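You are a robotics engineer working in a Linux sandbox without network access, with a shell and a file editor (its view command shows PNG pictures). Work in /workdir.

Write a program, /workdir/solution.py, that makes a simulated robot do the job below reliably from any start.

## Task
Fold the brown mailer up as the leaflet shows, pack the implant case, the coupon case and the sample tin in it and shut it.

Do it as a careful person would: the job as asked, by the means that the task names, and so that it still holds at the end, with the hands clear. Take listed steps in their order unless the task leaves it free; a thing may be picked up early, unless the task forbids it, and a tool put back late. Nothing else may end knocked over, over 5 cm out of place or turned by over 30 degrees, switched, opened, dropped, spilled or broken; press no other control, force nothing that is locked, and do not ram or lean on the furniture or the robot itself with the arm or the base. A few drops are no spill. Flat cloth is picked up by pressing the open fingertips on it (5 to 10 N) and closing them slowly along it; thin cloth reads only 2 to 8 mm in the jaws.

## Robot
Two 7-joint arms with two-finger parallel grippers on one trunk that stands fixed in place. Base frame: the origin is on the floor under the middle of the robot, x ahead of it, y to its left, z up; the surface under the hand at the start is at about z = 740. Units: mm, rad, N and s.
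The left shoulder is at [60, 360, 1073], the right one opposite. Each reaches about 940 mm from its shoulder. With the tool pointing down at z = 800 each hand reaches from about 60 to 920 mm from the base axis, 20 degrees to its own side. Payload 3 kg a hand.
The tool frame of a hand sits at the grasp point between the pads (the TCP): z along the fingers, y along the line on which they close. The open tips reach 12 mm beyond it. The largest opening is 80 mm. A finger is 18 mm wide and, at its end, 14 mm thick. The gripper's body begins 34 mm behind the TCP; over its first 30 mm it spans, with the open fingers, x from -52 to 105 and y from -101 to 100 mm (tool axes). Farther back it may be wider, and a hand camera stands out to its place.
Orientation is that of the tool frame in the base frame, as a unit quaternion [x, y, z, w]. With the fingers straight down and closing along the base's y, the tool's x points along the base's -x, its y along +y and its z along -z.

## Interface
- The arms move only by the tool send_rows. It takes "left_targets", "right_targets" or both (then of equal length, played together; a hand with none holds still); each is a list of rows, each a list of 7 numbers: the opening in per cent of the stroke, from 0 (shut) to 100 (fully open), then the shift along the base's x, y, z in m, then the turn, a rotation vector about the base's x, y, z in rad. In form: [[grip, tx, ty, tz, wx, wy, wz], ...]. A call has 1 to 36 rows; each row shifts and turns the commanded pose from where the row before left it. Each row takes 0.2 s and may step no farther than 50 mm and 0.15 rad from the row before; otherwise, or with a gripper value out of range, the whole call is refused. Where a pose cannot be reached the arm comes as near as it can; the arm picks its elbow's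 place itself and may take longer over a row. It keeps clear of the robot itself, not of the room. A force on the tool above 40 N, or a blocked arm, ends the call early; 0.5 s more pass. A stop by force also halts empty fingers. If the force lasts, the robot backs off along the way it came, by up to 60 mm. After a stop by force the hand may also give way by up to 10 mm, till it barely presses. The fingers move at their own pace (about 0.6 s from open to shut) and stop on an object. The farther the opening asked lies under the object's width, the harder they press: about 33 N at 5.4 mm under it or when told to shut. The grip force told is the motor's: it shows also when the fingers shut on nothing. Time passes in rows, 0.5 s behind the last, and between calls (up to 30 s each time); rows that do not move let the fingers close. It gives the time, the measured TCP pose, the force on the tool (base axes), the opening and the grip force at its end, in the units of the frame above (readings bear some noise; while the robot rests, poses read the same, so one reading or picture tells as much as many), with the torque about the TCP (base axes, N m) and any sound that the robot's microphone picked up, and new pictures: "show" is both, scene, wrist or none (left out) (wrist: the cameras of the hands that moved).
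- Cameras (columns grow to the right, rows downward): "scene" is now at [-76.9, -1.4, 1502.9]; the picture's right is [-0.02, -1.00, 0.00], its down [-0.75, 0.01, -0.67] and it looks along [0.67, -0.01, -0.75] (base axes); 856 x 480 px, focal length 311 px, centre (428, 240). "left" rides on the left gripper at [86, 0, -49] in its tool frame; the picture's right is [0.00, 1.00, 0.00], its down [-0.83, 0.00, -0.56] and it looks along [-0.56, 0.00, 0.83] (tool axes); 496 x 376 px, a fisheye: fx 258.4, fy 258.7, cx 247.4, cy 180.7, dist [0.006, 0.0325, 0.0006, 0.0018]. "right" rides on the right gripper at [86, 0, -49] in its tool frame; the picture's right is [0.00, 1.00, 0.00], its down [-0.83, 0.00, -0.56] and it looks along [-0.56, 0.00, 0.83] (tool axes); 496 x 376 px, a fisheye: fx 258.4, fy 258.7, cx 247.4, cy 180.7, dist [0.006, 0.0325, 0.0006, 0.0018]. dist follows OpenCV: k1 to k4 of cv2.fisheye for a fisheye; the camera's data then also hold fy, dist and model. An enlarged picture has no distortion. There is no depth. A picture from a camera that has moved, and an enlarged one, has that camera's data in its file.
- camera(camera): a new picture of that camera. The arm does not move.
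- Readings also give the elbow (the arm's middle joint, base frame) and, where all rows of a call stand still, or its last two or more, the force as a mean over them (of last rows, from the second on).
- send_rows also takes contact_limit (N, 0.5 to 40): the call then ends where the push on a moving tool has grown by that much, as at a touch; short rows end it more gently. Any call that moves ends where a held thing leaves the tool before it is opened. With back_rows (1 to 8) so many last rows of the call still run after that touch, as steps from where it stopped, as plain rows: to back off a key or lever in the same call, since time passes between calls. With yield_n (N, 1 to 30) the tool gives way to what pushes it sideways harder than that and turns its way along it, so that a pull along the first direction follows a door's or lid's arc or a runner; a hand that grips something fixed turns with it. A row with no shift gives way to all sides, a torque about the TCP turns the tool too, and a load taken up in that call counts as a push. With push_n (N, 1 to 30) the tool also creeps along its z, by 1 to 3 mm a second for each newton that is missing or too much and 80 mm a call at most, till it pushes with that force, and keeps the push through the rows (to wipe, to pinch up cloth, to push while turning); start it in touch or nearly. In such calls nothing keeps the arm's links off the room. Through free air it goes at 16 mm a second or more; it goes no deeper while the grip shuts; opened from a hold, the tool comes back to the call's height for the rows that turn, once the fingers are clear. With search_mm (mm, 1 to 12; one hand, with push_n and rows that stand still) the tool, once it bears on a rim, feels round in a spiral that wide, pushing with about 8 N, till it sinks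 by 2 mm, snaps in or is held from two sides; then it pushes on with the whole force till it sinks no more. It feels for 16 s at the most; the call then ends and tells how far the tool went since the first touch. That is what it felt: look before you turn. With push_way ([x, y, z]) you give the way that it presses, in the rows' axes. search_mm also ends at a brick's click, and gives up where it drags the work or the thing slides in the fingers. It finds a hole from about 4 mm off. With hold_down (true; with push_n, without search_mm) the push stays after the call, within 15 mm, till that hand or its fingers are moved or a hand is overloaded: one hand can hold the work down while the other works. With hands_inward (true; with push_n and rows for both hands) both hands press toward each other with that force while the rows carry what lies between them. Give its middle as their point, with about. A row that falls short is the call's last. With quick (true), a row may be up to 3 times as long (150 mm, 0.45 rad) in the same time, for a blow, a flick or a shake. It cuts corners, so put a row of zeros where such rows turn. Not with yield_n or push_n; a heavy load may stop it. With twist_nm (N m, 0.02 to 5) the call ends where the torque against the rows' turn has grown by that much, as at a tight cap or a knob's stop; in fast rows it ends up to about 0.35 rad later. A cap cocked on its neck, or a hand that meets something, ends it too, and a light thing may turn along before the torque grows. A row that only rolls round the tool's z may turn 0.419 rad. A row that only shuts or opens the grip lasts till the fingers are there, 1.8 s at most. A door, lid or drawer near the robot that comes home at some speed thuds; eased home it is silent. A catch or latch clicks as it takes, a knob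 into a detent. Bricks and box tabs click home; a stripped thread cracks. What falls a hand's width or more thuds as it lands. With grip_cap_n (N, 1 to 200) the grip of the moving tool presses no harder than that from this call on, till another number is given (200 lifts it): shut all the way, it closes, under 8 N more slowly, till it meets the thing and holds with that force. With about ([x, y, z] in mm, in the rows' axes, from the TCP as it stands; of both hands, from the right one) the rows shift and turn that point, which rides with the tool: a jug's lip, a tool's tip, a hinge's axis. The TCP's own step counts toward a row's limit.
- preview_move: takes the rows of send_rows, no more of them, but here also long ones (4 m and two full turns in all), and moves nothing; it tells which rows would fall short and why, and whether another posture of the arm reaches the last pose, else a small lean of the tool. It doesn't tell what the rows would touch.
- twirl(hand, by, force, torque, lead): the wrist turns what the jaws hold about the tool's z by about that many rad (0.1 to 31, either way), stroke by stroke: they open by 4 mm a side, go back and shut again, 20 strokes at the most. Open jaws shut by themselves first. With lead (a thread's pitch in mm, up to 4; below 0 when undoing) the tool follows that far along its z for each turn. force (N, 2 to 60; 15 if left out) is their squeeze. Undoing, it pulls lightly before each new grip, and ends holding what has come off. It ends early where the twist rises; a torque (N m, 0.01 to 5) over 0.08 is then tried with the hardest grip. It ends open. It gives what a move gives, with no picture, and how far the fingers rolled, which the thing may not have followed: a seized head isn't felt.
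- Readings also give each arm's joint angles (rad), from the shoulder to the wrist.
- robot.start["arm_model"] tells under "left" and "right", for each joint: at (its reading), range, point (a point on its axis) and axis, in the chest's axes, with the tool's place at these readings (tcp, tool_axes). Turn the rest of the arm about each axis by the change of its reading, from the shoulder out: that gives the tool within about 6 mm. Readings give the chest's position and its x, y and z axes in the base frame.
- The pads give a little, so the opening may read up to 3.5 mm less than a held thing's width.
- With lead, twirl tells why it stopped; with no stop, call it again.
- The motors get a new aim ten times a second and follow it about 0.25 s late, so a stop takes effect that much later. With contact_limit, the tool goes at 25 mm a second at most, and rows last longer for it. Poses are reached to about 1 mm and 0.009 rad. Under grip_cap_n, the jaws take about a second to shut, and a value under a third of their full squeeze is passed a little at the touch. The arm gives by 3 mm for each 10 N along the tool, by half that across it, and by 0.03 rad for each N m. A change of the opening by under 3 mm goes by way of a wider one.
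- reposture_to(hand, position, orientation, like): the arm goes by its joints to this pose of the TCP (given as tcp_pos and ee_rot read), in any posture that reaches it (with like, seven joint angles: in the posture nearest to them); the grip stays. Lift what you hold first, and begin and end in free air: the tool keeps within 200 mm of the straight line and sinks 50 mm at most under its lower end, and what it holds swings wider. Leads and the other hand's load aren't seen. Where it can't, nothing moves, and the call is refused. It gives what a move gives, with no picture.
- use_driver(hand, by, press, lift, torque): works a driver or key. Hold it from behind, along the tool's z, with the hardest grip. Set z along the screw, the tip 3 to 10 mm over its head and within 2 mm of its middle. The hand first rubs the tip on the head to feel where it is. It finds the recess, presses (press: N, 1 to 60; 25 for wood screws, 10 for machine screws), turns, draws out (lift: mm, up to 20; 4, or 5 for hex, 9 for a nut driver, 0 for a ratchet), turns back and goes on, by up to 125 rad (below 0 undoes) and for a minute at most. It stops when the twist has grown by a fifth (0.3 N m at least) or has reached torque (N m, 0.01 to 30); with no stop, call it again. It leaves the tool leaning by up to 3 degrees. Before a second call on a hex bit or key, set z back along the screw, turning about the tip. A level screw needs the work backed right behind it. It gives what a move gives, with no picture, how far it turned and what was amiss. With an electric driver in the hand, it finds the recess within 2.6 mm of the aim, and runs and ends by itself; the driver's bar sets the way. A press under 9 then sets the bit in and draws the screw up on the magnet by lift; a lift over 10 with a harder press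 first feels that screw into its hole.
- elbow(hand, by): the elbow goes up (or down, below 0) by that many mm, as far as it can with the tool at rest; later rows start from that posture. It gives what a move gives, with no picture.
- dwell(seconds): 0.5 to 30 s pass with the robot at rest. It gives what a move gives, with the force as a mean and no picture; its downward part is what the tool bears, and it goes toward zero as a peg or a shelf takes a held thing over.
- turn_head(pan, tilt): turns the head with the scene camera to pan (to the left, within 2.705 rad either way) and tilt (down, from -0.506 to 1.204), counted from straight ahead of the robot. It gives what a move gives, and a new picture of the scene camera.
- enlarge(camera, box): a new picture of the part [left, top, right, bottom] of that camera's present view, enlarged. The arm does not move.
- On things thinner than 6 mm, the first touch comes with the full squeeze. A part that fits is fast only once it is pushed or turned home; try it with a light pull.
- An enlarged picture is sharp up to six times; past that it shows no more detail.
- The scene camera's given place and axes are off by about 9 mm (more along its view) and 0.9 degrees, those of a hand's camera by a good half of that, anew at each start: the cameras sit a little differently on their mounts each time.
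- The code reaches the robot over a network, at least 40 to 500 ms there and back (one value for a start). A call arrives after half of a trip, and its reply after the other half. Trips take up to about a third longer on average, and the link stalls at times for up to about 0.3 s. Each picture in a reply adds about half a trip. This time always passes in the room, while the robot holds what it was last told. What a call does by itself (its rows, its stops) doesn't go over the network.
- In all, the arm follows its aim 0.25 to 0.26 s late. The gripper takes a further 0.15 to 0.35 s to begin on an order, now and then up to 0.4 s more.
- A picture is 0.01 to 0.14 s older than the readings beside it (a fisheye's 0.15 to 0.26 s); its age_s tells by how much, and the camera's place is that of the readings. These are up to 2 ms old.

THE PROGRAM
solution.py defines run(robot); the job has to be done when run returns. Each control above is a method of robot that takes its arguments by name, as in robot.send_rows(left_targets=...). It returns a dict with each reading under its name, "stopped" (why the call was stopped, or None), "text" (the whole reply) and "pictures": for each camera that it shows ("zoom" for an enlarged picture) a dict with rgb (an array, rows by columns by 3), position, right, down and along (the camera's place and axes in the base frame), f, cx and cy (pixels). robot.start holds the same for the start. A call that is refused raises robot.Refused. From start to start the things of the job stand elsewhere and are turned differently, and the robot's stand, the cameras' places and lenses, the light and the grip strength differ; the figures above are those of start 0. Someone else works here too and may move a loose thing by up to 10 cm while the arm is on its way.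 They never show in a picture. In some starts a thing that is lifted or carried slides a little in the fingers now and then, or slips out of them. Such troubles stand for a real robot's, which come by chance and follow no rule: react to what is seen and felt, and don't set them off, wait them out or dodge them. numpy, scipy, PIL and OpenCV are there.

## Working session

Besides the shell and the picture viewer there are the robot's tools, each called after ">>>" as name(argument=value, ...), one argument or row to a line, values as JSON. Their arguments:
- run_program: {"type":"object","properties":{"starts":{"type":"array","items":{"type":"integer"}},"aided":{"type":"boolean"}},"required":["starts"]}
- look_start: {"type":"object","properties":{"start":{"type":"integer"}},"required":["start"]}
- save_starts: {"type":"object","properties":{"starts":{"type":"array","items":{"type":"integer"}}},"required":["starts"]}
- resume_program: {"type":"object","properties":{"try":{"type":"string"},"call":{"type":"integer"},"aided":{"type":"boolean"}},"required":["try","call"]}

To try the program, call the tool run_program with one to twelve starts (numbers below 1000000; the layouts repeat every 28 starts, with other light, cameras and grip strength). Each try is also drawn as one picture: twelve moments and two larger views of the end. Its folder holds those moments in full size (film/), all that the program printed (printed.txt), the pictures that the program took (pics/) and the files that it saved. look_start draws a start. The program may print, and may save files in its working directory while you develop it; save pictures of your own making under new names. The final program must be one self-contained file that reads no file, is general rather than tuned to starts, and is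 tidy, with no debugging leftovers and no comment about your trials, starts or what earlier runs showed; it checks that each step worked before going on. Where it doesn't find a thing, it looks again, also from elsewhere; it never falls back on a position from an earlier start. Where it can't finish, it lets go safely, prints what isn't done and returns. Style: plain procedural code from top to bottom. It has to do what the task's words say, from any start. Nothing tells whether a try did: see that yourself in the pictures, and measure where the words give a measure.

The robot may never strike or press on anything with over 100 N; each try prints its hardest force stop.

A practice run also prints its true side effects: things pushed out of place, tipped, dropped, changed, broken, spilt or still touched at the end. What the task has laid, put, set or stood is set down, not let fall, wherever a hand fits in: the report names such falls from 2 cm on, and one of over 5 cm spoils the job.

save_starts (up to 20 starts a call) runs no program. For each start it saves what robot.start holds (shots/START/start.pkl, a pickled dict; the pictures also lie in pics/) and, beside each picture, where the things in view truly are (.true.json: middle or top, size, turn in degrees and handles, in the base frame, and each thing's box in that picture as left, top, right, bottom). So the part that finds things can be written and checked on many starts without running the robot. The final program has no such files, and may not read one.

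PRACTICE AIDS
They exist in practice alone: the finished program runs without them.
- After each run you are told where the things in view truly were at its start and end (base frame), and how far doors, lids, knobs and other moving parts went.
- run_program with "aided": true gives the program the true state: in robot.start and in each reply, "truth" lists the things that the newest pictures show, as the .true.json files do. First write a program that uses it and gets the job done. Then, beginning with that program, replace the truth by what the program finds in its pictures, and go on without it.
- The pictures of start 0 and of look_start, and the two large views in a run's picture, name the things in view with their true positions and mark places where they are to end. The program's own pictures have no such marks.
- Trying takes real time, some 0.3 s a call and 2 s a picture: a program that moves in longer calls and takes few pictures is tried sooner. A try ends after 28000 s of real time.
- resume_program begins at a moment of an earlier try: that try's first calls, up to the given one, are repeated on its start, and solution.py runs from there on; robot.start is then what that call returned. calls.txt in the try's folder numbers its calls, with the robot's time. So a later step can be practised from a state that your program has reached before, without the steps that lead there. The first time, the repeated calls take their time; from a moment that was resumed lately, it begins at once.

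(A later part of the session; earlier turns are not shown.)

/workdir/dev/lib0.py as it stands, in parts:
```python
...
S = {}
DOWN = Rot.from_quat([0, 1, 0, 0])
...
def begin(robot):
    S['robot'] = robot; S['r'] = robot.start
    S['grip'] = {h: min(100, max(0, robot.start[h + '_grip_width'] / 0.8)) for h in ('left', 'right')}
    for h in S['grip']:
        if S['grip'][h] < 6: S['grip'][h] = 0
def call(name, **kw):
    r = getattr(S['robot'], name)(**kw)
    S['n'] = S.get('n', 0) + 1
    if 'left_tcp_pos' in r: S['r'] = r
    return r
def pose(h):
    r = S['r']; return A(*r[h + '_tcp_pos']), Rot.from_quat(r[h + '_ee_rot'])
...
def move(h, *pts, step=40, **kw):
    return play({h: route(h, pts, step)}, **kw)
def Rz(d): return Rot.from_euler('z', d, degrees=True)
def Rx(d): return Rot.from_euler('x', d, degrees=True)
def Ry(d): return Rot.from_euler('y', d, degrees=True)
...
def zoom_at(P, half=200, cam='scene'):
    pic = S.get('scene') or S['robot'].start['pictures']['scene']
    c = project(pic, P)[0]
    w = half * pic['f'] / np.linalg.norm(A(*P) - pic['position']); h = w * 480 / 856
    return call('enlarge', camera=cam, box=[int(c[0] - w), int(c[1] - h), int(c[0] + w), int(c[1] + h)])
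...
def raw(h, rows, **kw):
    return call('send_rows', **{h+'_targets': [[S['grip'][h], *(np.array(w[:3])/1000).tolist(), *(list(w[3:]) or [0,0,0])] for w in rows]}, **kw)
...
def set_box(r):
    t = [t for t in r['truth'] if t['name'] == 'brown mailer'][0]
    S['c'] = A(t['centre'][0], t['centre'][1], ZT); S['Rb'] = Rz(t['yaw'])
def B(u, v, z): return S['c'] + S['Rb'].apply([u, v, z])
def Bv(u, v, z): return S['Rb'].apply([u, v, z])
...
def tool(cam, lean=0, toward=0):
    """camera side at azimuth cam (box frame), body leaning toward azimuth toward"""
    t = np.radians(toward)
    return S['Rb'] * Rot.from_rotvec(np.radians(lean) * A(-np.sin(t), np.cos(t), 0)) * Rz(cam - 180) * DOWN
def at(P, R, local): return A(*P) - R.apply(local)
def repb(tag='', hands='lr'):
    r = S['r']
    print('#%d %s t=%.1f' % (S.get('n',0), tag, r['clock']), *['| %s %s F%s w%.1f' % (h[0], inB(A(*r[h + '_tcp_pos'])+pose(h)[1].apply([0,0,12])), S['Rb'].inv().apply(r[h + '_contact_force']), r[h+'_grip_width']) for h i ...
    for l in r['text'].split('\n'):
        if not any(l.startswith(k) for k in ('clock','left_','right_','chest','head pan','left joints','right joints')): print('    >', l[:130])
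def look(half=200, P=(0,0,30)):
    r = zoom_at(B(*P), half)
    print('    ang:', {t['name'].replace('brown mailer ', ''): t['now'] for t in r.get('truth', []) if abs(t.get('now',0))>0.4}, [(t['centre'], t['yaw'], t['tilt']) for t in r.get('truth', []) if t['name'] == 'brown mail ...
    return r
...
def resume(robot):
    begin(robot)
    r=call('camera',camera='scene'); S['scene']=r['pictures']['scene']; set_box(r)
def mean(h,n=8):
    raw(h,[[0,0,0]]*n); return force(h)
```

View /workdir/pics/m.png

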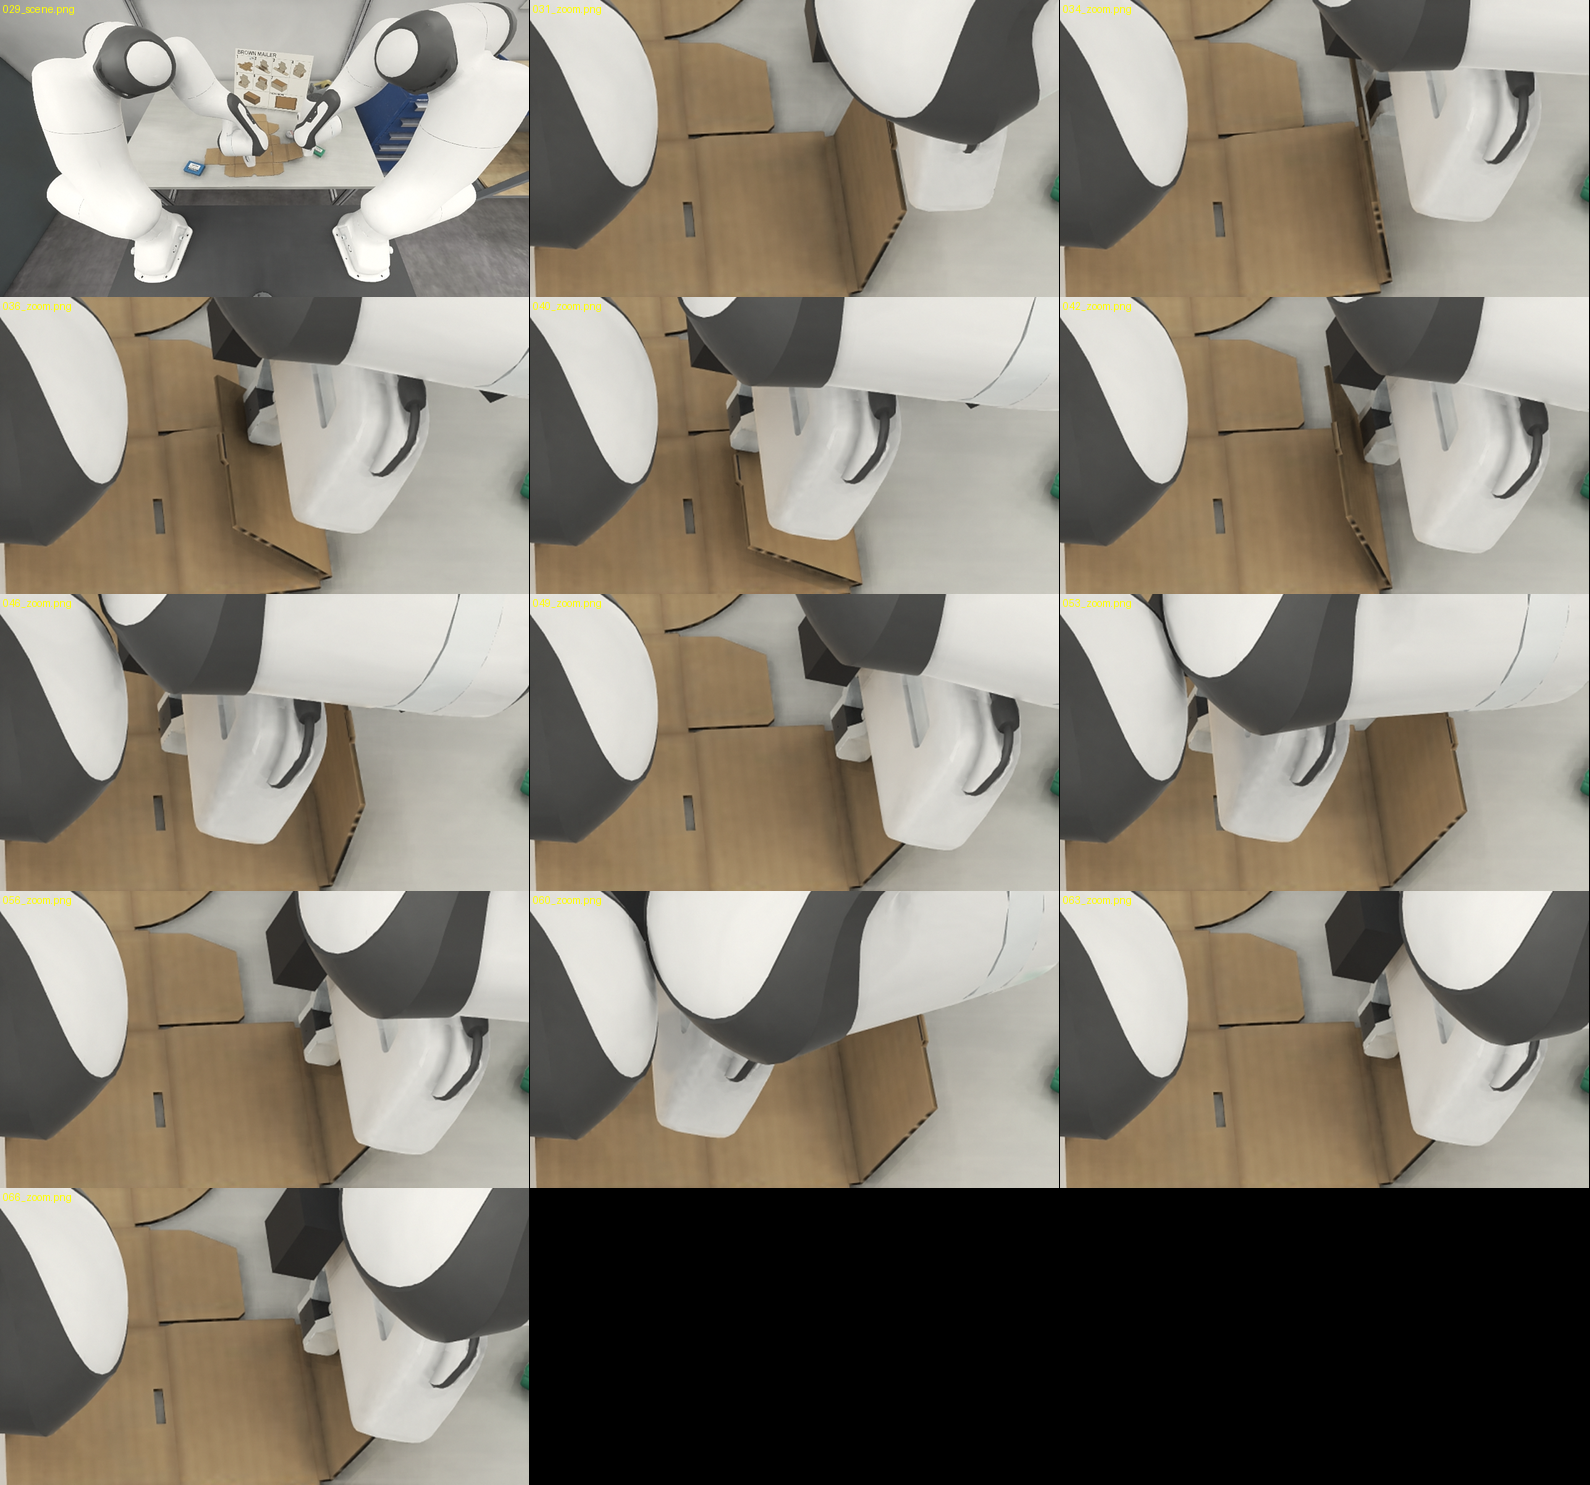

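```bash
cd /workdir; cat > dev/e12.py <<'E'
def run(robot):
    resume(robot)
    def W(u,z,lean=0):
        R=tool(0,lean,0); return (at(B(u,25,z),R,(-9,0,12)),R)
    L=lambda: look(130,(130,0,50))
    move('right',W(222,42),W(205,55),W(185,60),step=8); repb('in','r'); L()
    move('right',W(235,25),step=8); repb('out','r'); L()
    for u,z in ((165,45),(150,40),(135,32),(130,20),(125,11)):
        move('right',W(175,35),W(u,z),step=8); print(mean('right')); repb('in','r'); L()
        move('right',W(175,40),W(225,25),step=12); repb('out','r'); L()
    call('dwell',seconds=20); L()
    call('dwell',seconds=30); call('dwell',seconds=30); L()
E
cat dev/lib0.py dev/e12.py > solution.py
```

```text
(no output)
```

>>> resume_program(
  try="011_start1",
  call=22,
  aided=true,
)

```text
start 1: the program ran to its end; ended at 161 s after 35 calls; force stops 0; side effects: lab box is still touched; picture: runs/018_start1/film.png
truly, at the start (base frame, mm): brown mailer middle [415.0, 44.0, 741.0], turned -87.0 degrees; implant case middle [334.0, 316.0, 749.0], turned 72.0 degrees; brown mailer inside top [419.0, 45.0, 743.0], turned -87.0 degrees; coupon case middle [433.0, -270.0, 748.0], turned 51.0 degrees; sample tin middle [537.0, -147.0, 749.0], turned -161.0 degrees; brown mailer right inner wall middle [425.0, -158.0, 741.0], turned to -0.0 degrees (shut 90.0, open 0.0); brown mailer right wall top middle [424.0, -121.0, 741.0], turned to -0.0 degrees (shut 90.0, open 0.0); brown mailer right back ear middle [505.0, -64.0, 741.0], turned to 0.0 degrees (shut 90.0, open 0.0); brown mailer right outer wall middle [422.0, -83.0, 741.0], turned to -0.0 degrees (shut 90.0, open 0.0); brown mailer right lid wing middle [590.0, -54.0, 741.0], turned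 to 0.0 degrees (shut 90.0, open 0.0); brown mailer left lid wing middle [579.0, 160.0, 741.0], turned to 0.0 degrees (shut 90.0, open 0.0); brown mailer left back ear middle [494.0, 161.0, 741.0], turned to 0.0 degrees (shut 90.0, open 0.0); brown mailer right front ear middle [336.0, -72.0, 741.0], turned to -0.0 degrees (shut 90.0, open 0.0); brown mailer tuck flap middle [666.0, 57.0, 741.0], turned to -0.0 degrees (shut 90.0, open 0.0); brown mailer lid middle [585.0, 53.0, 741.0], turned to -0.0 degrees (shut 90.0, open 0.0); brown mailer left inner wall middle [405.0, 247.0, 741.0], turned to -0.0 degrees (shut 90.0, open 0.0)
truly, at the end (base frame, mm): brown mailer middle [417.0, 43.0, 741.0], turned -88.0 degrees; implant case middle [334.0, 316.0, 749.0], turned 72.0 degrees; brown mailer inside top [421.0, 44.0, 743.0], turned -88.0 degrees; coupon case middle [433.0, -270.0, 748.0], turned 51.0 degrees; sample tin middle [537.0, -147.0, 749.0], turned -161.0 degrees; brown mailer right inner wall middle [424.0, -122.0, 776.0], turned to 89.7 degrees (shut 90.0, open 0.0); brown mailer right wall top middle [424.0, -122.0, 742.0], turned to 6.7 degrees (shut 90.0, open 0.0); brown mailer front wall middle [331.0, 40.0, 742.0], turned to 0.0 degrees (shut 90.0, open 0.0); brown mailer back wall middle [503.0, 47.0, 741.0], turned to 0.0 degrees (shut 90.0, open 0.0); brown mailer right outer wall middle [422.0, -84.0, 742.0], turned to 0.0 degrees (shut 90.0, open 0.0); brown mailer left outer wall middle [412.0, 171.0, 742.0], turned to 0.0 degrees (shut 90.0, open 0.0); brown mailer right back ear middle [506.0, -65.0, 742.0], turned to 0.0 degrees (shut 90.0, open 0.0); brown mailer right front ear middle [337.0, -73.0, 742.0], turned to 0.0 degrees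 (shut 90.0, open 0.0); brown mailer left front ear middle [328.0, 152.0, 742.0], turned to 0.0 degrees (shut 90.0, open 0.0); brown mailer left back ear middle [497.0, 160.0, 742.0], turned to 0.0 degrees (shut 90.0, open 0.0); brown mailer left wall top middle [410.0, 209.0, 742.0], turned to -0.0 degrees (shut 90.0, open 0.0)
truly, parts that move: brown mailer right inner wall turns from 90 (shut) to 0 (open) degrees: -0 at the start, -0 to 154.3 on the way, 89.7 at the end; brown mailer right wall top turns from 90 (shut) to 0 (open) degrees: -0 at the start, -0 to 17.7 on the way, 6.7 at the end; brown mailer right back ear turns from 90 (shut) to 0 (open) degrees: 0 at the start, 0 to 0 on the way, 0 at the end; brown mailer right outer wall turns from 90 (shut) to 0 (open) degrees: -0 at the start, -0 to 10.6 on the way, 0 at the end; brown mailer right lid wing turns from 90 (shut) to 0 (open) degrees: 0 at the start, 0 to 0 on the way, 0 at the end; brown mailer left lid wing turns from 90 (shut) to 0 (open) degrees: 0 at the start, 0 to 0 on the way, 0 at the end; brown mailer left back ear turns from 90 (shut) to 0 (open) degrees: 0 at the start, 0 to 0 on the way, 0 at the end; brown mailer right front ear turns from 90 (shut) to 0 (open) degrees: -0 at the start, -0 to -0 on the way, 0 at the end
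#2 in t=34.8 | r [194.2  24.5  60.2] F[0.9 0.5 0.9] w0.0
    ang: {'right inner wall': 59.9, 'right wall top': 17.2} [([416.0, 44.0, 741.0], -87.0, 0)]
#4 out t=37.3 | r [242.5  25.7  25.2] F[0.  0.7 1.4] w0.0
    ang: {'right inner wall': 28.2, 'right wall top': 6.6} [([416.0, 44.0, 741.0], -87.0, 0)]
[ 1.5  0.3 -0.3]
#7 in t=42.6 | r [174.1  24.9  46.2] F[ 1.5  0.3 -0.3] w0.0
    ang: {'right inner wall': 75.1, 'right wall top': 15.7, 'right outer wall': 7.5} [([416.0, 44.0, 741.0], -88.0, 0)]
#9 out t=44.7 | r [233.7  25.2  22.8] F[0.4 0.5 0. ] w0.0
    ang: {'right inner wall': 39.4, 'right wall top': 6.6, 'right outer wall': 0.7} [([416.0, 44.0, 741.0], -88.0, 0)]
[1.8 0.7 0.1]
#12 in t=50.1 | r [160.4  24.4  41.5] F[1.8 0.7 0.1] w0.0
    ang: {'right inner wall': 98.5, 'right wall top': 17.5, 'right outer wall': 8.4} [([416.0, 44.0, 741.0], -88.0, 0)]
#14 out t=52.4 | r [233.7  24.5  24.4] F[-0.4  0.3  0.3] w0.0
    ang: {'right inner wall': 53.3, 'right wall top': 6.7, 'right outer wall': 0.8} [([416.0, 44.0, 741.0], -88.0, 0)]
[ 0.7 -0.3  0.8]
#17 in t=58.2 | r [144.1  26.1  31. ] F[ 0.7 -0.3  0.8] w0.0
    ang: {'right inner wall': 129.0, 'right outer wall': 2.6, 'right wall top': 15.5} [([416.0, 44.0, 741.0], -88.0, 0)]
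#19 out t=60.9 | r [233.4  23.4  25.6] F[-0.1 -0.1  1.3] w0.0
    ang: {'right inner wall': 71.2, 'right wall top': 6.8} [([416.0, 44.0, 741.0], -88.0, 0)]
[-0.7  0.2  2.1]
#22 in t=66.6 | r [138.1  24.6  19.1] F[-0.7  0.2  2.1] w0.0
    ang: {'right inner wall': 146.6, 'right wall top': 14.1} [([416.0, 44.0, 741.0], -88.0, 0)]
#24 out t=69.7 | r [233.4  25.4  23.9] F[0.2 0.5 0. ] w0.0
    ang: {'right inner wall': 83.1, 'right wall top': 6.8} [([416.0, 44.0, 741.0], -88.0, 0)]
[-0.1  0.1  1.1]
#27 in t=75.7 | r [134.3  26.7  12.6] F[-0.1  0.1  1.1] w0.0
    ang: {'right inner wall': 154.3, 'right wall top': 16.0} [([416.0, 44.0, 741.0], -88.0, 0)]
#29 out t=78.6 | r [234.9  23.2  26.2] F[-0.8 -0.2 -0.5] w0.0
    ang: {'right inner wall': 89.8, 'right wall top': 6.8} [([416.0, 44.0, 741.0], -88.0, 0)]
    ang: {'right inner wall': 89.8, 'right wall top': 6.8} [([417.0, 44.0, 741.0], -88.0, 0)]
    ang: {'right inner wall': 89.7, 'right wall top': 6.7} [([417.0, 43.0, 741.0], -88.0, 0)]
```

```bash
cd /workdir
cat > dev/e13.py <<'E'
def run(robot):
    begin(robot); set_box(robot.start)
    move('left',((500,400,1000),DOWN))
    R=tool(0,2.2,-90); s=np.sign(R.apply([0,1,0])@Bv(0,1,0))
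    move('right',(at(B(40,-83.5,150),R,(0,0,12)),R,100),(at(B(40,-83.5,14),R,(0,0,12)),R,100,15)); repb('','r')
    raw('right',[[0,0,-1]]*20,contact_limit=2); repb('touch','r')
    raw('right',[[0,0,0]]*6,push_n=14,push_way=[0,0,-1]); repb('press','r')
    S['grip']['right']=60
    raw('right',[[0,0,0]]*8,push_n=14,push_way=[0,0,-1],grip_cap_n=5); repb('shut','r'); print(S['r']['right_finger_force'])
    look(100,(40,-80,20))
    for k in range(4):
        p,R=pose('right'); w=S['r']['right_grip_width']
        ab=R.apply([0,s*(w/2+13),12])
        raw('right',[[0,0,0,*Bv(-0.04,0,0)]]*4,push_n=14,push_way=[0,0,-1],about=ab.tolist()); repb('turn','r'); print(S['r']['right_finger_force'])
        look(100,(40,-80,20))
    S['grip']['right']=100
    raw('right',[[0,0,0]]*3+[[0,0,10]]*6); look(100,(40,-80,20))
    # views of the hand
    for R in (Rz(90)*Ry(-80)*DOWN, Rx(80)*DOWN):
        move('right',((330,-60,1050),R,50)); p,R=pose('right'); print(p.tolist(),R.as_quat().tolist())
        r=zoom_at(p+R.apply([20,0,-60]),230)
E
cat dev/lib0.py dev/e13.py > solution.py
```

```text
(no output)
```

>>> run_program(
  starts=[1],
  aided=true,
)

```text
start 1: the program ran to its end; ended at 38 s after 20 calls; force stops 0; side effects: none; picture: runs/019_start1/film.png
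truly, at the start (base frame, mm): brown mailer middle [415.0, 44.0, 741.0], turned -87.0 degrees; implant case middle [334.0, 316.0, 749.0], turned 72.0 degrees; brown mailer inside top [419.0, 45.0, 743.0], turned -87.0 degrees; coupon case middle [433.0, -270.0, 748.0], turned 51.0 degrees; sample tin middle [537.0, -147.0, 749.0], turned -161.0 degrees; brown mailer right inner wall middle [425.0, -158.0, 741.0], turned to -0.0 degrees (shut 90.0, open 0.0); brown mailer right wall top middle [424.0, -121.0, 741.0], turned to -0.0 degrees (shut 90.0, open 0.0); brown mailer right back ear middle [505.0, -64.0, 741.0], turned to 0.0 degrees (shut 90.0, open 0.0); brown mailer right outer wall middle [422.0, -83.0, 741.0], turned to -0.0 degrees (shut 90.0, open 0.0); brown mailer right lid wing middle [590.0, -54.0, 741.0], turned to 0.0 degrees (shut 90.0, open 0.0); brown mailer left lid wing middle [579.0, 160.0, 741.0], turned to 0.0 degrees (shut 90.0, open 0.0); brown mailer left back ear middle [494.0, 161.0, 741.0], turned to 0.0 degrees (shut 90.0, open 0.0); brown mailer right front ear middle [336.0, -72.0, 741.0], turned to -0.0 degrees (shut 90.0, open 0.0); brown mailer tuck flap middle [666.0, 57.0, 741.0], turned to -0.0 degrees (shut 90.0, open 0.0); brown mailer lid middle [585.0, 53.0, 741.0], turned to -0.0 degrees (shut 90.0, open 0.0); brown mailer left inner wall middle [405.0, 247.0, 741.0], turned to -0.0 degrees (shut 90.0, open 0.0)
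truly, at the end (base frame, mm): brown mailer middle [418.0, 45.0, 741.0], turned -87.0 degrees; implant case middle [334.0, 316.0, 749.0], turned 72.0 degrees; brown mailer inside top [422.0, 45.0, 743.0], turned -87.0 degrees; coupon case middle [433.0, -270.0, 748.0], turned 51.0 degrees; sample tin middle [537.0, -147.0, 749.0], turned -161.0 degrees; brown mailer right front ear middle [340.0, -72.0, 742.0], turned to 0.1 degrees (shut 90.0, open 0.0); brown mailer left inner wall middle [408.0, 247.0, 742.0], turned to -0.1 degrees (shut 90.0, open 0.0); brown mailer right outer wall middle [425.0, -83.0, 742.0], turned to 0.2 degrees (shut 90.0, open 0.0); brown mailer front wall middle [333.0, 40.0, 742.0], turned to 0.4 degrees (shut 90.0, open 0.0); brown mailer right wall top middle [427.0, -121.0, 742.0], turned to -0.1 degrees (shut 90.0, open 0.0); brown mailer left wall top middle [410.0, 210.0, 742.0], turned to -0.1 degrees (shut 90.0, open 0.0); brown mailer right inner wall middle [429.0, -158.0, 742.0], turned to -0.1 degrees (shut 90.0, open 0.0); brown mailer left back ear middle [497.0, 162.0, 742.0], turned to 0.2 degrees (shut 90.0, open 0.0); brown mailer right back ear middle [509.0, -63.0, 742.0], turned to 0.0 degrees (shut 90.0, open 0.0); brown mailer left outer wall middle [412.0, 172.0, 742.0], turned to 0.1 degrees (shut 90.0, open 0.0); brown mailer left lid wing middle [582.0, 161.0, 742.0], turned to 0.1 degrees (shut 90.0, open 0.0)
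truly, parts that move: brown mailer right inner wall turns from 90 (shut) to 0 (open) degrees: -0 at the start, -0.1 to -0 on the way, -0.1 at the end; brown mailer right wall top turns from 90 (shut) to 0 (open) degrees: -0 at the start, -0.1 to -0 on the way, -0.1 at the end; brown mailer right back ear turns from 90 (shut) to 0 (open) degrees: 0 at the start, 0 to 0 on the way, 0 at the end; brown mailer right outer wall turns from 90 (shut) to 0 (open) degrees: -0 at the start, -0 to 0.2 on the way, 0.2 at the end; brown mailer right lid wing turns from 90 (shut) to 0 (open) degrees: 0 at the start, 0 to 0 on the way, 0 at the end; brown mailer left lid wing turns from 90 (shut) to 0 (open) degrees: 0 at the start, 0 to 0.1 on the way, 0.1 at the end; brown mailer left back ear turns from 90 (shut) to 0 (open) degrees: 0 at the start, 0 to 0.2 on the way, 0.2 at the end; brown mailer right front ear turns from 90 (shut) to 0 (open) degrees: -0 at the start, -0 to 0.1 on the way, 0.1 at the end
#2  t=7.1 | r [ 40.  -84.4  14.8] F[-0.5 -1.4  0.9] w80.1
#3 touch t=10.8 | r [ 38.6 -84.    2.3] F[-0.1  0.2  0.3] w80.1
    > stopped in row 15 (right hand): the force on the tool changed by as much as was asked; the commanded pose now lies on the row's li
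#4 press t=12.7 | r [ 38.5 -84.1   2.1] F[ 2.6 -3.1 12.6] w80.1
#5 shut t=19.7 | r [ 37.9 -84.4   1.8] F[ 0.6 -3.3 10.6] w72.5
3.8
    ang: {} [([415.0, 45.0, 741.0], -87.0, 0)]
#7 turn t=21.9 | r [ 37.7 -82.9   7. ] F[ 1.7 -5.3 15.7] w71.6
5.8
    ang: {'front wall': 7.7} [([416.0, 45.0, 741.0], -88.0, 0)]
#9 turn t=24.6 | r [ 37.5 -77.9  12.1] F[ 0.1  4.1 11.3] w50.1
0.5
    ang: {} [([411.0, 45.0, 741.0], -88.0, 0)]
#11 turn t=26.3 | r [ 37.5 -76.3  16.9] F[ 0.7  0.9 16.7] w46.7
0.1
    ang: {} [([409.0, 45.0, 741.0], -88.0, 0)]
#13 turn t=28.0 | r [ 37.6 -73.8  21.5] F[ 2.1  2.  18.2] w46.5
0.0
    ang: {} [([409.0, 45.0, 741.0], -88.0, 0)]
    ang: {} [([418.0, 45.0, 741.0], -87.0, 0)]
[330.0, -61.1, 1053.8] [0.5430157476850276, -0.5420157186837661, -0.45201310857022553, -0.4550131955740102]
[330.2, -58.7, 1046.3] [0.0019997870340207114, 0.7659184340299325, 0.6429315314376588, 0.0019997870340207114]
```

```bash
cd /workdir && ls && cat dev/lib0.py
```

```text
dev
last.sh
mont.py
pics
rect.py
runs
shots
show.py
solution.py
start0
import numpy as np, cv2
from scipy.spatial.transform import Rotation as Rot, Slerp
np.set_printoptions(precision=1, suppress=True, linewidth=200)
S = {}
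DOWN = Rot.from_quat([0, 1, 0, 0])
def A(*a): return np.array(a, float)
def begin(robot):
    S['robot'] = robot; S['r'] = robot.start
    S['grip'] = {h: min(100, max(0, robot.start[h + '_grip_width'] / 0.8)) for h in ('left', 'right')}
    for h in S['grip']:
        if S['grip'][h] < 6: S['grip'][h] = 0
def call(name, **kw):
    r = getattr(S['robot'], name)(**kw)
    S['n'] = S.get('n', 0) + 1
    if 'left_tcp_pos' in r: S['r'] = r
    return r
def pose(h):
    r = S['r']; return A(*r[h + '_tcp_pos']), Rot.from_quat(r[h + '_ee_rot'])
def rep(tag='',hands='lr'):
    r = S['r']
    print('#%d %s t=%.1f' % (S.get('n',0), tag, r['clock']), *['| %s %s F%s w%.1f' % (h[0], A(*r[h + '_tcp_pos']), A(*r[h + '_contact_force']), r[h+'_grip_width']) for h in ('left', 'right') if h[0] in hands])
    for l in r['text'].split('\n'):
        if not any(l.startswith(k) for k in ('clock','left_','right_','chest','head pan','left joints','right joints')): print('    >', l[:110])
def play(paths, **kw):
    """paths: hand -> list of (p, R) one per row"""
    n = max(len(v) for v in paths.values())
    rows = {}
    for h, path in paths.items():
        p, R = pose(h); rr = []
        for i in range(n):
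            w = path[min(i, len(path) - 1)]
            if len(w) > 2: S['grip'][h] = w[2]
            rr.append([float(S['grip'][h]), *((w[0] - p) / 1000).tolist(), *(w[1] * R.inv()).as_rotvec().tolist()])
            p, R = w[0], w[1]
        rows[h] = rr
    for i in range(0, n, 36):
        r = call('send_rows', **{h + '_targets': rr[i:i + 36] for h, rr in rows.items()}, **kw)
        if r['stopped']: break
    return r
def line(p0, R0, p1, R1, step=40, turn=0.13, n=None):
    w = (R1 * R0.inv()).as_rotvec()
    n = n or max(1, int(np.ceil(max(np.linalg.norm(p1 - p0) / step, np.linalg.norm(w) / turn))))
    return [(p0 + (p1 - p0) * k / n, Rot.from_rotvec(w * k / n) * R0) for k in range(1, n + 1)]
def route(h, pts, step=40, turn=0.13):
    p, R = pose(h); out = []
    for w in pts:
        q, Q = w[0], (w[1] if w[1] is not None else R)
        seg = line(p, R, A(*q), Q, w[3] if len(w)>3 else step, turn)
        if len(w) > 2 and w[2] is not None: seg = [s + (w[2],) for s in seg]
        out += seg; p, R = A(*q), Q
    return out
def move(h, *pts, step=40, **kw):
    return play({h: route(h, pts, step)}, **kw)
def Rz(d): return Rot.from_euler('z', d, degrees=True)
def Rx(d): return Rot.from_euler('x', d, degrees=True)
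def Ry(d): return Rot.from_euler('y', d, degrees=True)
def project(pic, P):
    d = np.atleast_2d(P) - A(*pic['position'])
    x, y, z = d @ A(*pic['right']), d @ A(*pic['down']), d @ A(*pic['along'])
    if pic.get('model') == 'fisheye':
        r = np.hypot(x, y) + 1e-9; t = np.arctan2(r, z); k = pic['dist']
        s = t * (1 + k[0] * t**2 + k[1] * t**4 + k[2] * t**6 + k[3] * t**8) / r
        return np.c_[pic['cx'] + pic['f'] * x * s, pic['cy'] + pic['fy'] * y * s]
    return np.c_[pic['cx'] + pic['f'] * x / z, pic['cy'] + pic.get('fy', pic['f']) * y / z]
def zoom_at(P, half=200, cam='scene'):
    pic = S.get('scene') or S['robot'].start['pictures']['scene']
    c = project(pic, P)[0]
    w = half * pic['f'] / np.linalg.norm(A(*P) - pic['position']); h = w * 480 / 856
    return call('enlarge', camera=cam, box=[int(c[0] - w), int(c[1] - h), int(c[0] + w), int(c[1] + h)])
def angles(r):
    print('    angles:', {t['name'].replace('brown mailer ', ''): t['now'] for t in r.get('truth', []) if 'now' in t}, [(t['centre'], t['yaw'], t['tilt']) for t in r.get('truth', []) if t['name'] == 'brown mailer'])

def raw(h, rows, **kw):
    return call('send_rows', **{h+'_targets': [[S['grip'][h], *(np.array(w[:3])/1000).tolist(), *(list(w[3:]) or [0,0,0])] for w in rows]}, **kw)
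ZT = 740.0
def set_box(r):
    t = [t for t in r['truth'] if t['name'] == 'brown mailer'][0]
    S['c'] = A(t['centre'][0], t['centre'][1], ZT); S['Rb'] = Rz(t['yaw'])
def B(u, v, z): return S['c'] + S['Rb'].apply([u, v, z])
def Bv(u, v, z): return S['Rb'].apply([u, v, z])
def inB(p): return S['Rb'].inv().apply(A(*p) - S['c'])
def tool(cam, lean=0, toward=0):
    """camera side at azimuth cam (box frame), body leaning toward azimuth toward"""
    t = np.radians(toward)
    return S['Rb'] * Rot.from_rotvec(np.radians(lean) * A(-np.sin(t), np.cos(t), 0)) * Rz(cam - 180) * DOWN
def at(P, R, local): return A(*P) - R.apply(local)
def repb(tag='', hands='lr'):
    r = S['r']
    print('#%d %s t=%.1f' % (S.get('n',0), tag, r['clock']), *['| %s %s F%s w%.1f' % (h[0], inB(A(*r[h + '_tcp_pos'])+pose(h)[1].apply([0,0,12])), S['Rb'].inv().apply(r[h + '_contact_force']), r[h+'_grip_width']) for h in ('left', 'right') if h[0] in hands])
    for l in r['text'].split('\n'):
        if not any(l.startswith(k) for k in ('clock','left_','right_','chest','head pan','left joints','right joints')): print('    >', l[:130])
def look(half=200, P=(0,0,30)):
    r = zoom_at(B(*P), half)
    print('    ang:', {t['name'].replace('brown mailer ', ''): t['now'] for t in r.get('truth', []) if abs(t.get('now',0))>0.4}, [(t['centre'], t['yaw'], t['tilt']) for t in r.get('truth', []) if t['name'] == 'brown mailer'])
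    return r
def force(h): return S['Rb'].inv().apply(S['r'][h+'_contact_force'])
def resume(robot):
    begin(robot)
    r=call('camera',camera='scene'); S['scene']=r['pictures']['scene']; set_box(r)
def mean(h,n=8):
    raw(h,[[0,0,0]]*n); return force(h)
```

View /workdir/start0/pics/000_scene.png

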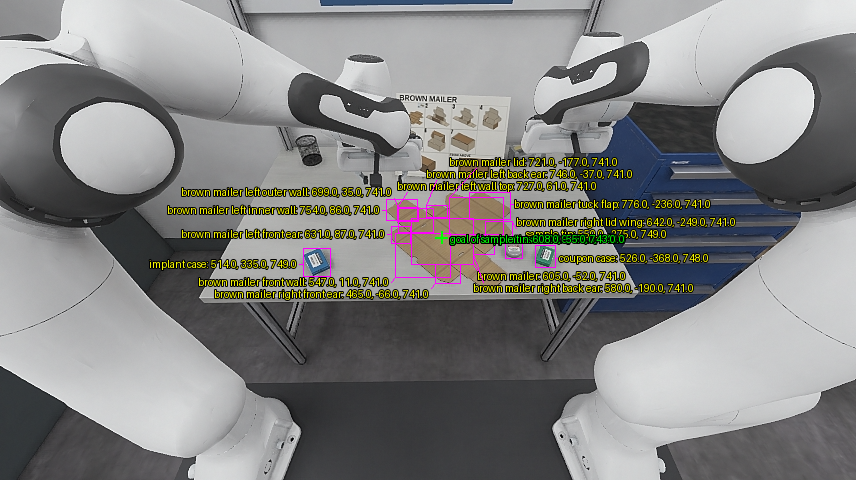

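```bash
cd /workdir && ls dev pics runs && cat dev/e13.py && cat dev/e12.py && cat mont.py
```

```text
dev:
e1.py
e10.py
e11.py
e12.py
e13.py
e2.py
e3.py
e4.py
e5.py
e6.py
e7.py
e8.py
e9.py
lib0.py

pics:
m.png

runs:
002_start0
003_start1
004_start1
005_start1
006_start1
007_start1
008_start1
009_start1
010_start1
011_start1
012_start8
013_start8
014_start8
015_start8
016_start1
017_start1
018_start1
019_start1
def run(robot):
    begin(robot); set_box(robot.start)
    move('left',((500,400,1000),DOWN))
    R=tool(0,2.2,-90); s=np.sign(R.apply([0,1,0])@Bv(0,1,0))
    move('right',(at(B(40,-83.5,150),R,(0,0,12)),R,100),(at(B(40,-83.5,14),R,(0,0,12)),R,100,15)); repb('','r')
    raw('right',[[0,0,-1]]*20,contact_limit=2); repb('touch','r')
    raw('right',[[0,0,0]]*6,push_n=14,push_way=[0,0,-1]); repb('press','r')
    S['grip']['right']=60
    raw('right',[[0,0,0]]*8,push_n=14,push_way=[0,0,-1],grip_cap_n=5); repb('shut','r'); print(S['r']['right_finger_force'])
    look(100,(40,-80,20))
    for k in range(4):
        p,R=pose('right'); w=S['r']['right_grip_width']
        ab=R.apply([0,s*(w/2+13),12])
        raw('right',[[0,0,0,*Bv(-0.04,0,0)]]*4,push_n=14,push_way=[0,0,-1],about=ab.tolist()); repb('turn','r'); print(S['r']['right_finger_force'])
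        look(100,(40,-80,20))
    S['grip']['right']=100
    raw('right',[[0,0,0]]*3+[[0,0,10]]*6); look(100,(40,-80,20))
    # views of the hand
    for R in (Rz(90)*Ry(-80)*DOWN, Rx(80)*DOWN):
        move('right',((330,-60,1050),R,50)); p,R=pose('right'); print(p.tolist(),R.as_quat().tolist())
        r=zoom_at(p+R.apply([20,0,-60]),230)
def run(robot):
    resume(robot)
    def W(u,z,lean=0):
        R=tool(0,lean,0); return (at(B(u,25,z),R,(-9,0,12)),R)
    L=lambda: look(130,(130,0,50))
    move('right',W(222,42),W(205,55),W(185,60),step=8); repb('in','r'); L()
    move('right',W(235,25),step=8); repb('out','r'); L()
    for u,z in ((165,45),(150,40),(135,32),(130,20),(125,11)):
        move('right',W(175,35),W(u,z),step=8); print(mean('right')); repb('in','r'); L()
        move('right',W(175,40),W(225,25),step=12); repb('out','r'); L()
    call('dwell',seconds=20); L()
    call('dwell',seconds=30); call('dwell',seconds=30); L()
import sys,glob
from PIL import Image, ImageDraw
# usage: mont.py run cols scale n1 n2 ...   (numbers of pics, or 'all', or 'film')
run=sorted(glob.glob(f'runs/{int(sys.argv[1]):03d}_*'))[0]
cols=int(sys.argv[2]); sc=float(sys.argv[3]); fs=[]
for a in sys.argv[4:]:
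    if a=='all': fs+=[f for f in sorted(glob.glob(run+'/pics/*.png')) if '/000_' not in f]
    elif a=='film': fs+=sorted(glob.glob(run+'/film/*.png'))
    elif '-' in a:
        lo,hi=map(int,a.split('-')); fs+=[f for f in sorted(glob.glob(run+'/pics/*.png'),key=lambda f:int(f.split('/')[-1].split('_')[0])) if lo<=int(f.split('/')[-1].split('_')[0])<=hi]
    elif a.isdigit(): fs+=sorted(glob.glob(run+f'/pics/{int(a):03d}_*.png'))
    else: fs+=sorted(glob.glob(run+'/'+a))
ims=[Image.open(f).convert('RGB') for f in fs]
w=int(max(i.width for i in ims)*sc); h=int(max(i.height for i in ims)*sc)
W=Image.new('RGB',(w*cols,h*((len(ims)+cols-1)//cols)))
for k,(f,m) in enumerate(zip(fs,ims)):
    s=min(w/m.width,h/m.height); m=m.resize((int(m.width*s),int(m.height*s)),Image.LANCZOS)
    ImageDraw.Draw(m).text((3,3),f.split('/')[-1],fill=(255,255,0))
    W.paste(m,(w*(k%cols),h*(k//cols)))
W.save('pics/m.png'); print(W.size,len(ims))
```

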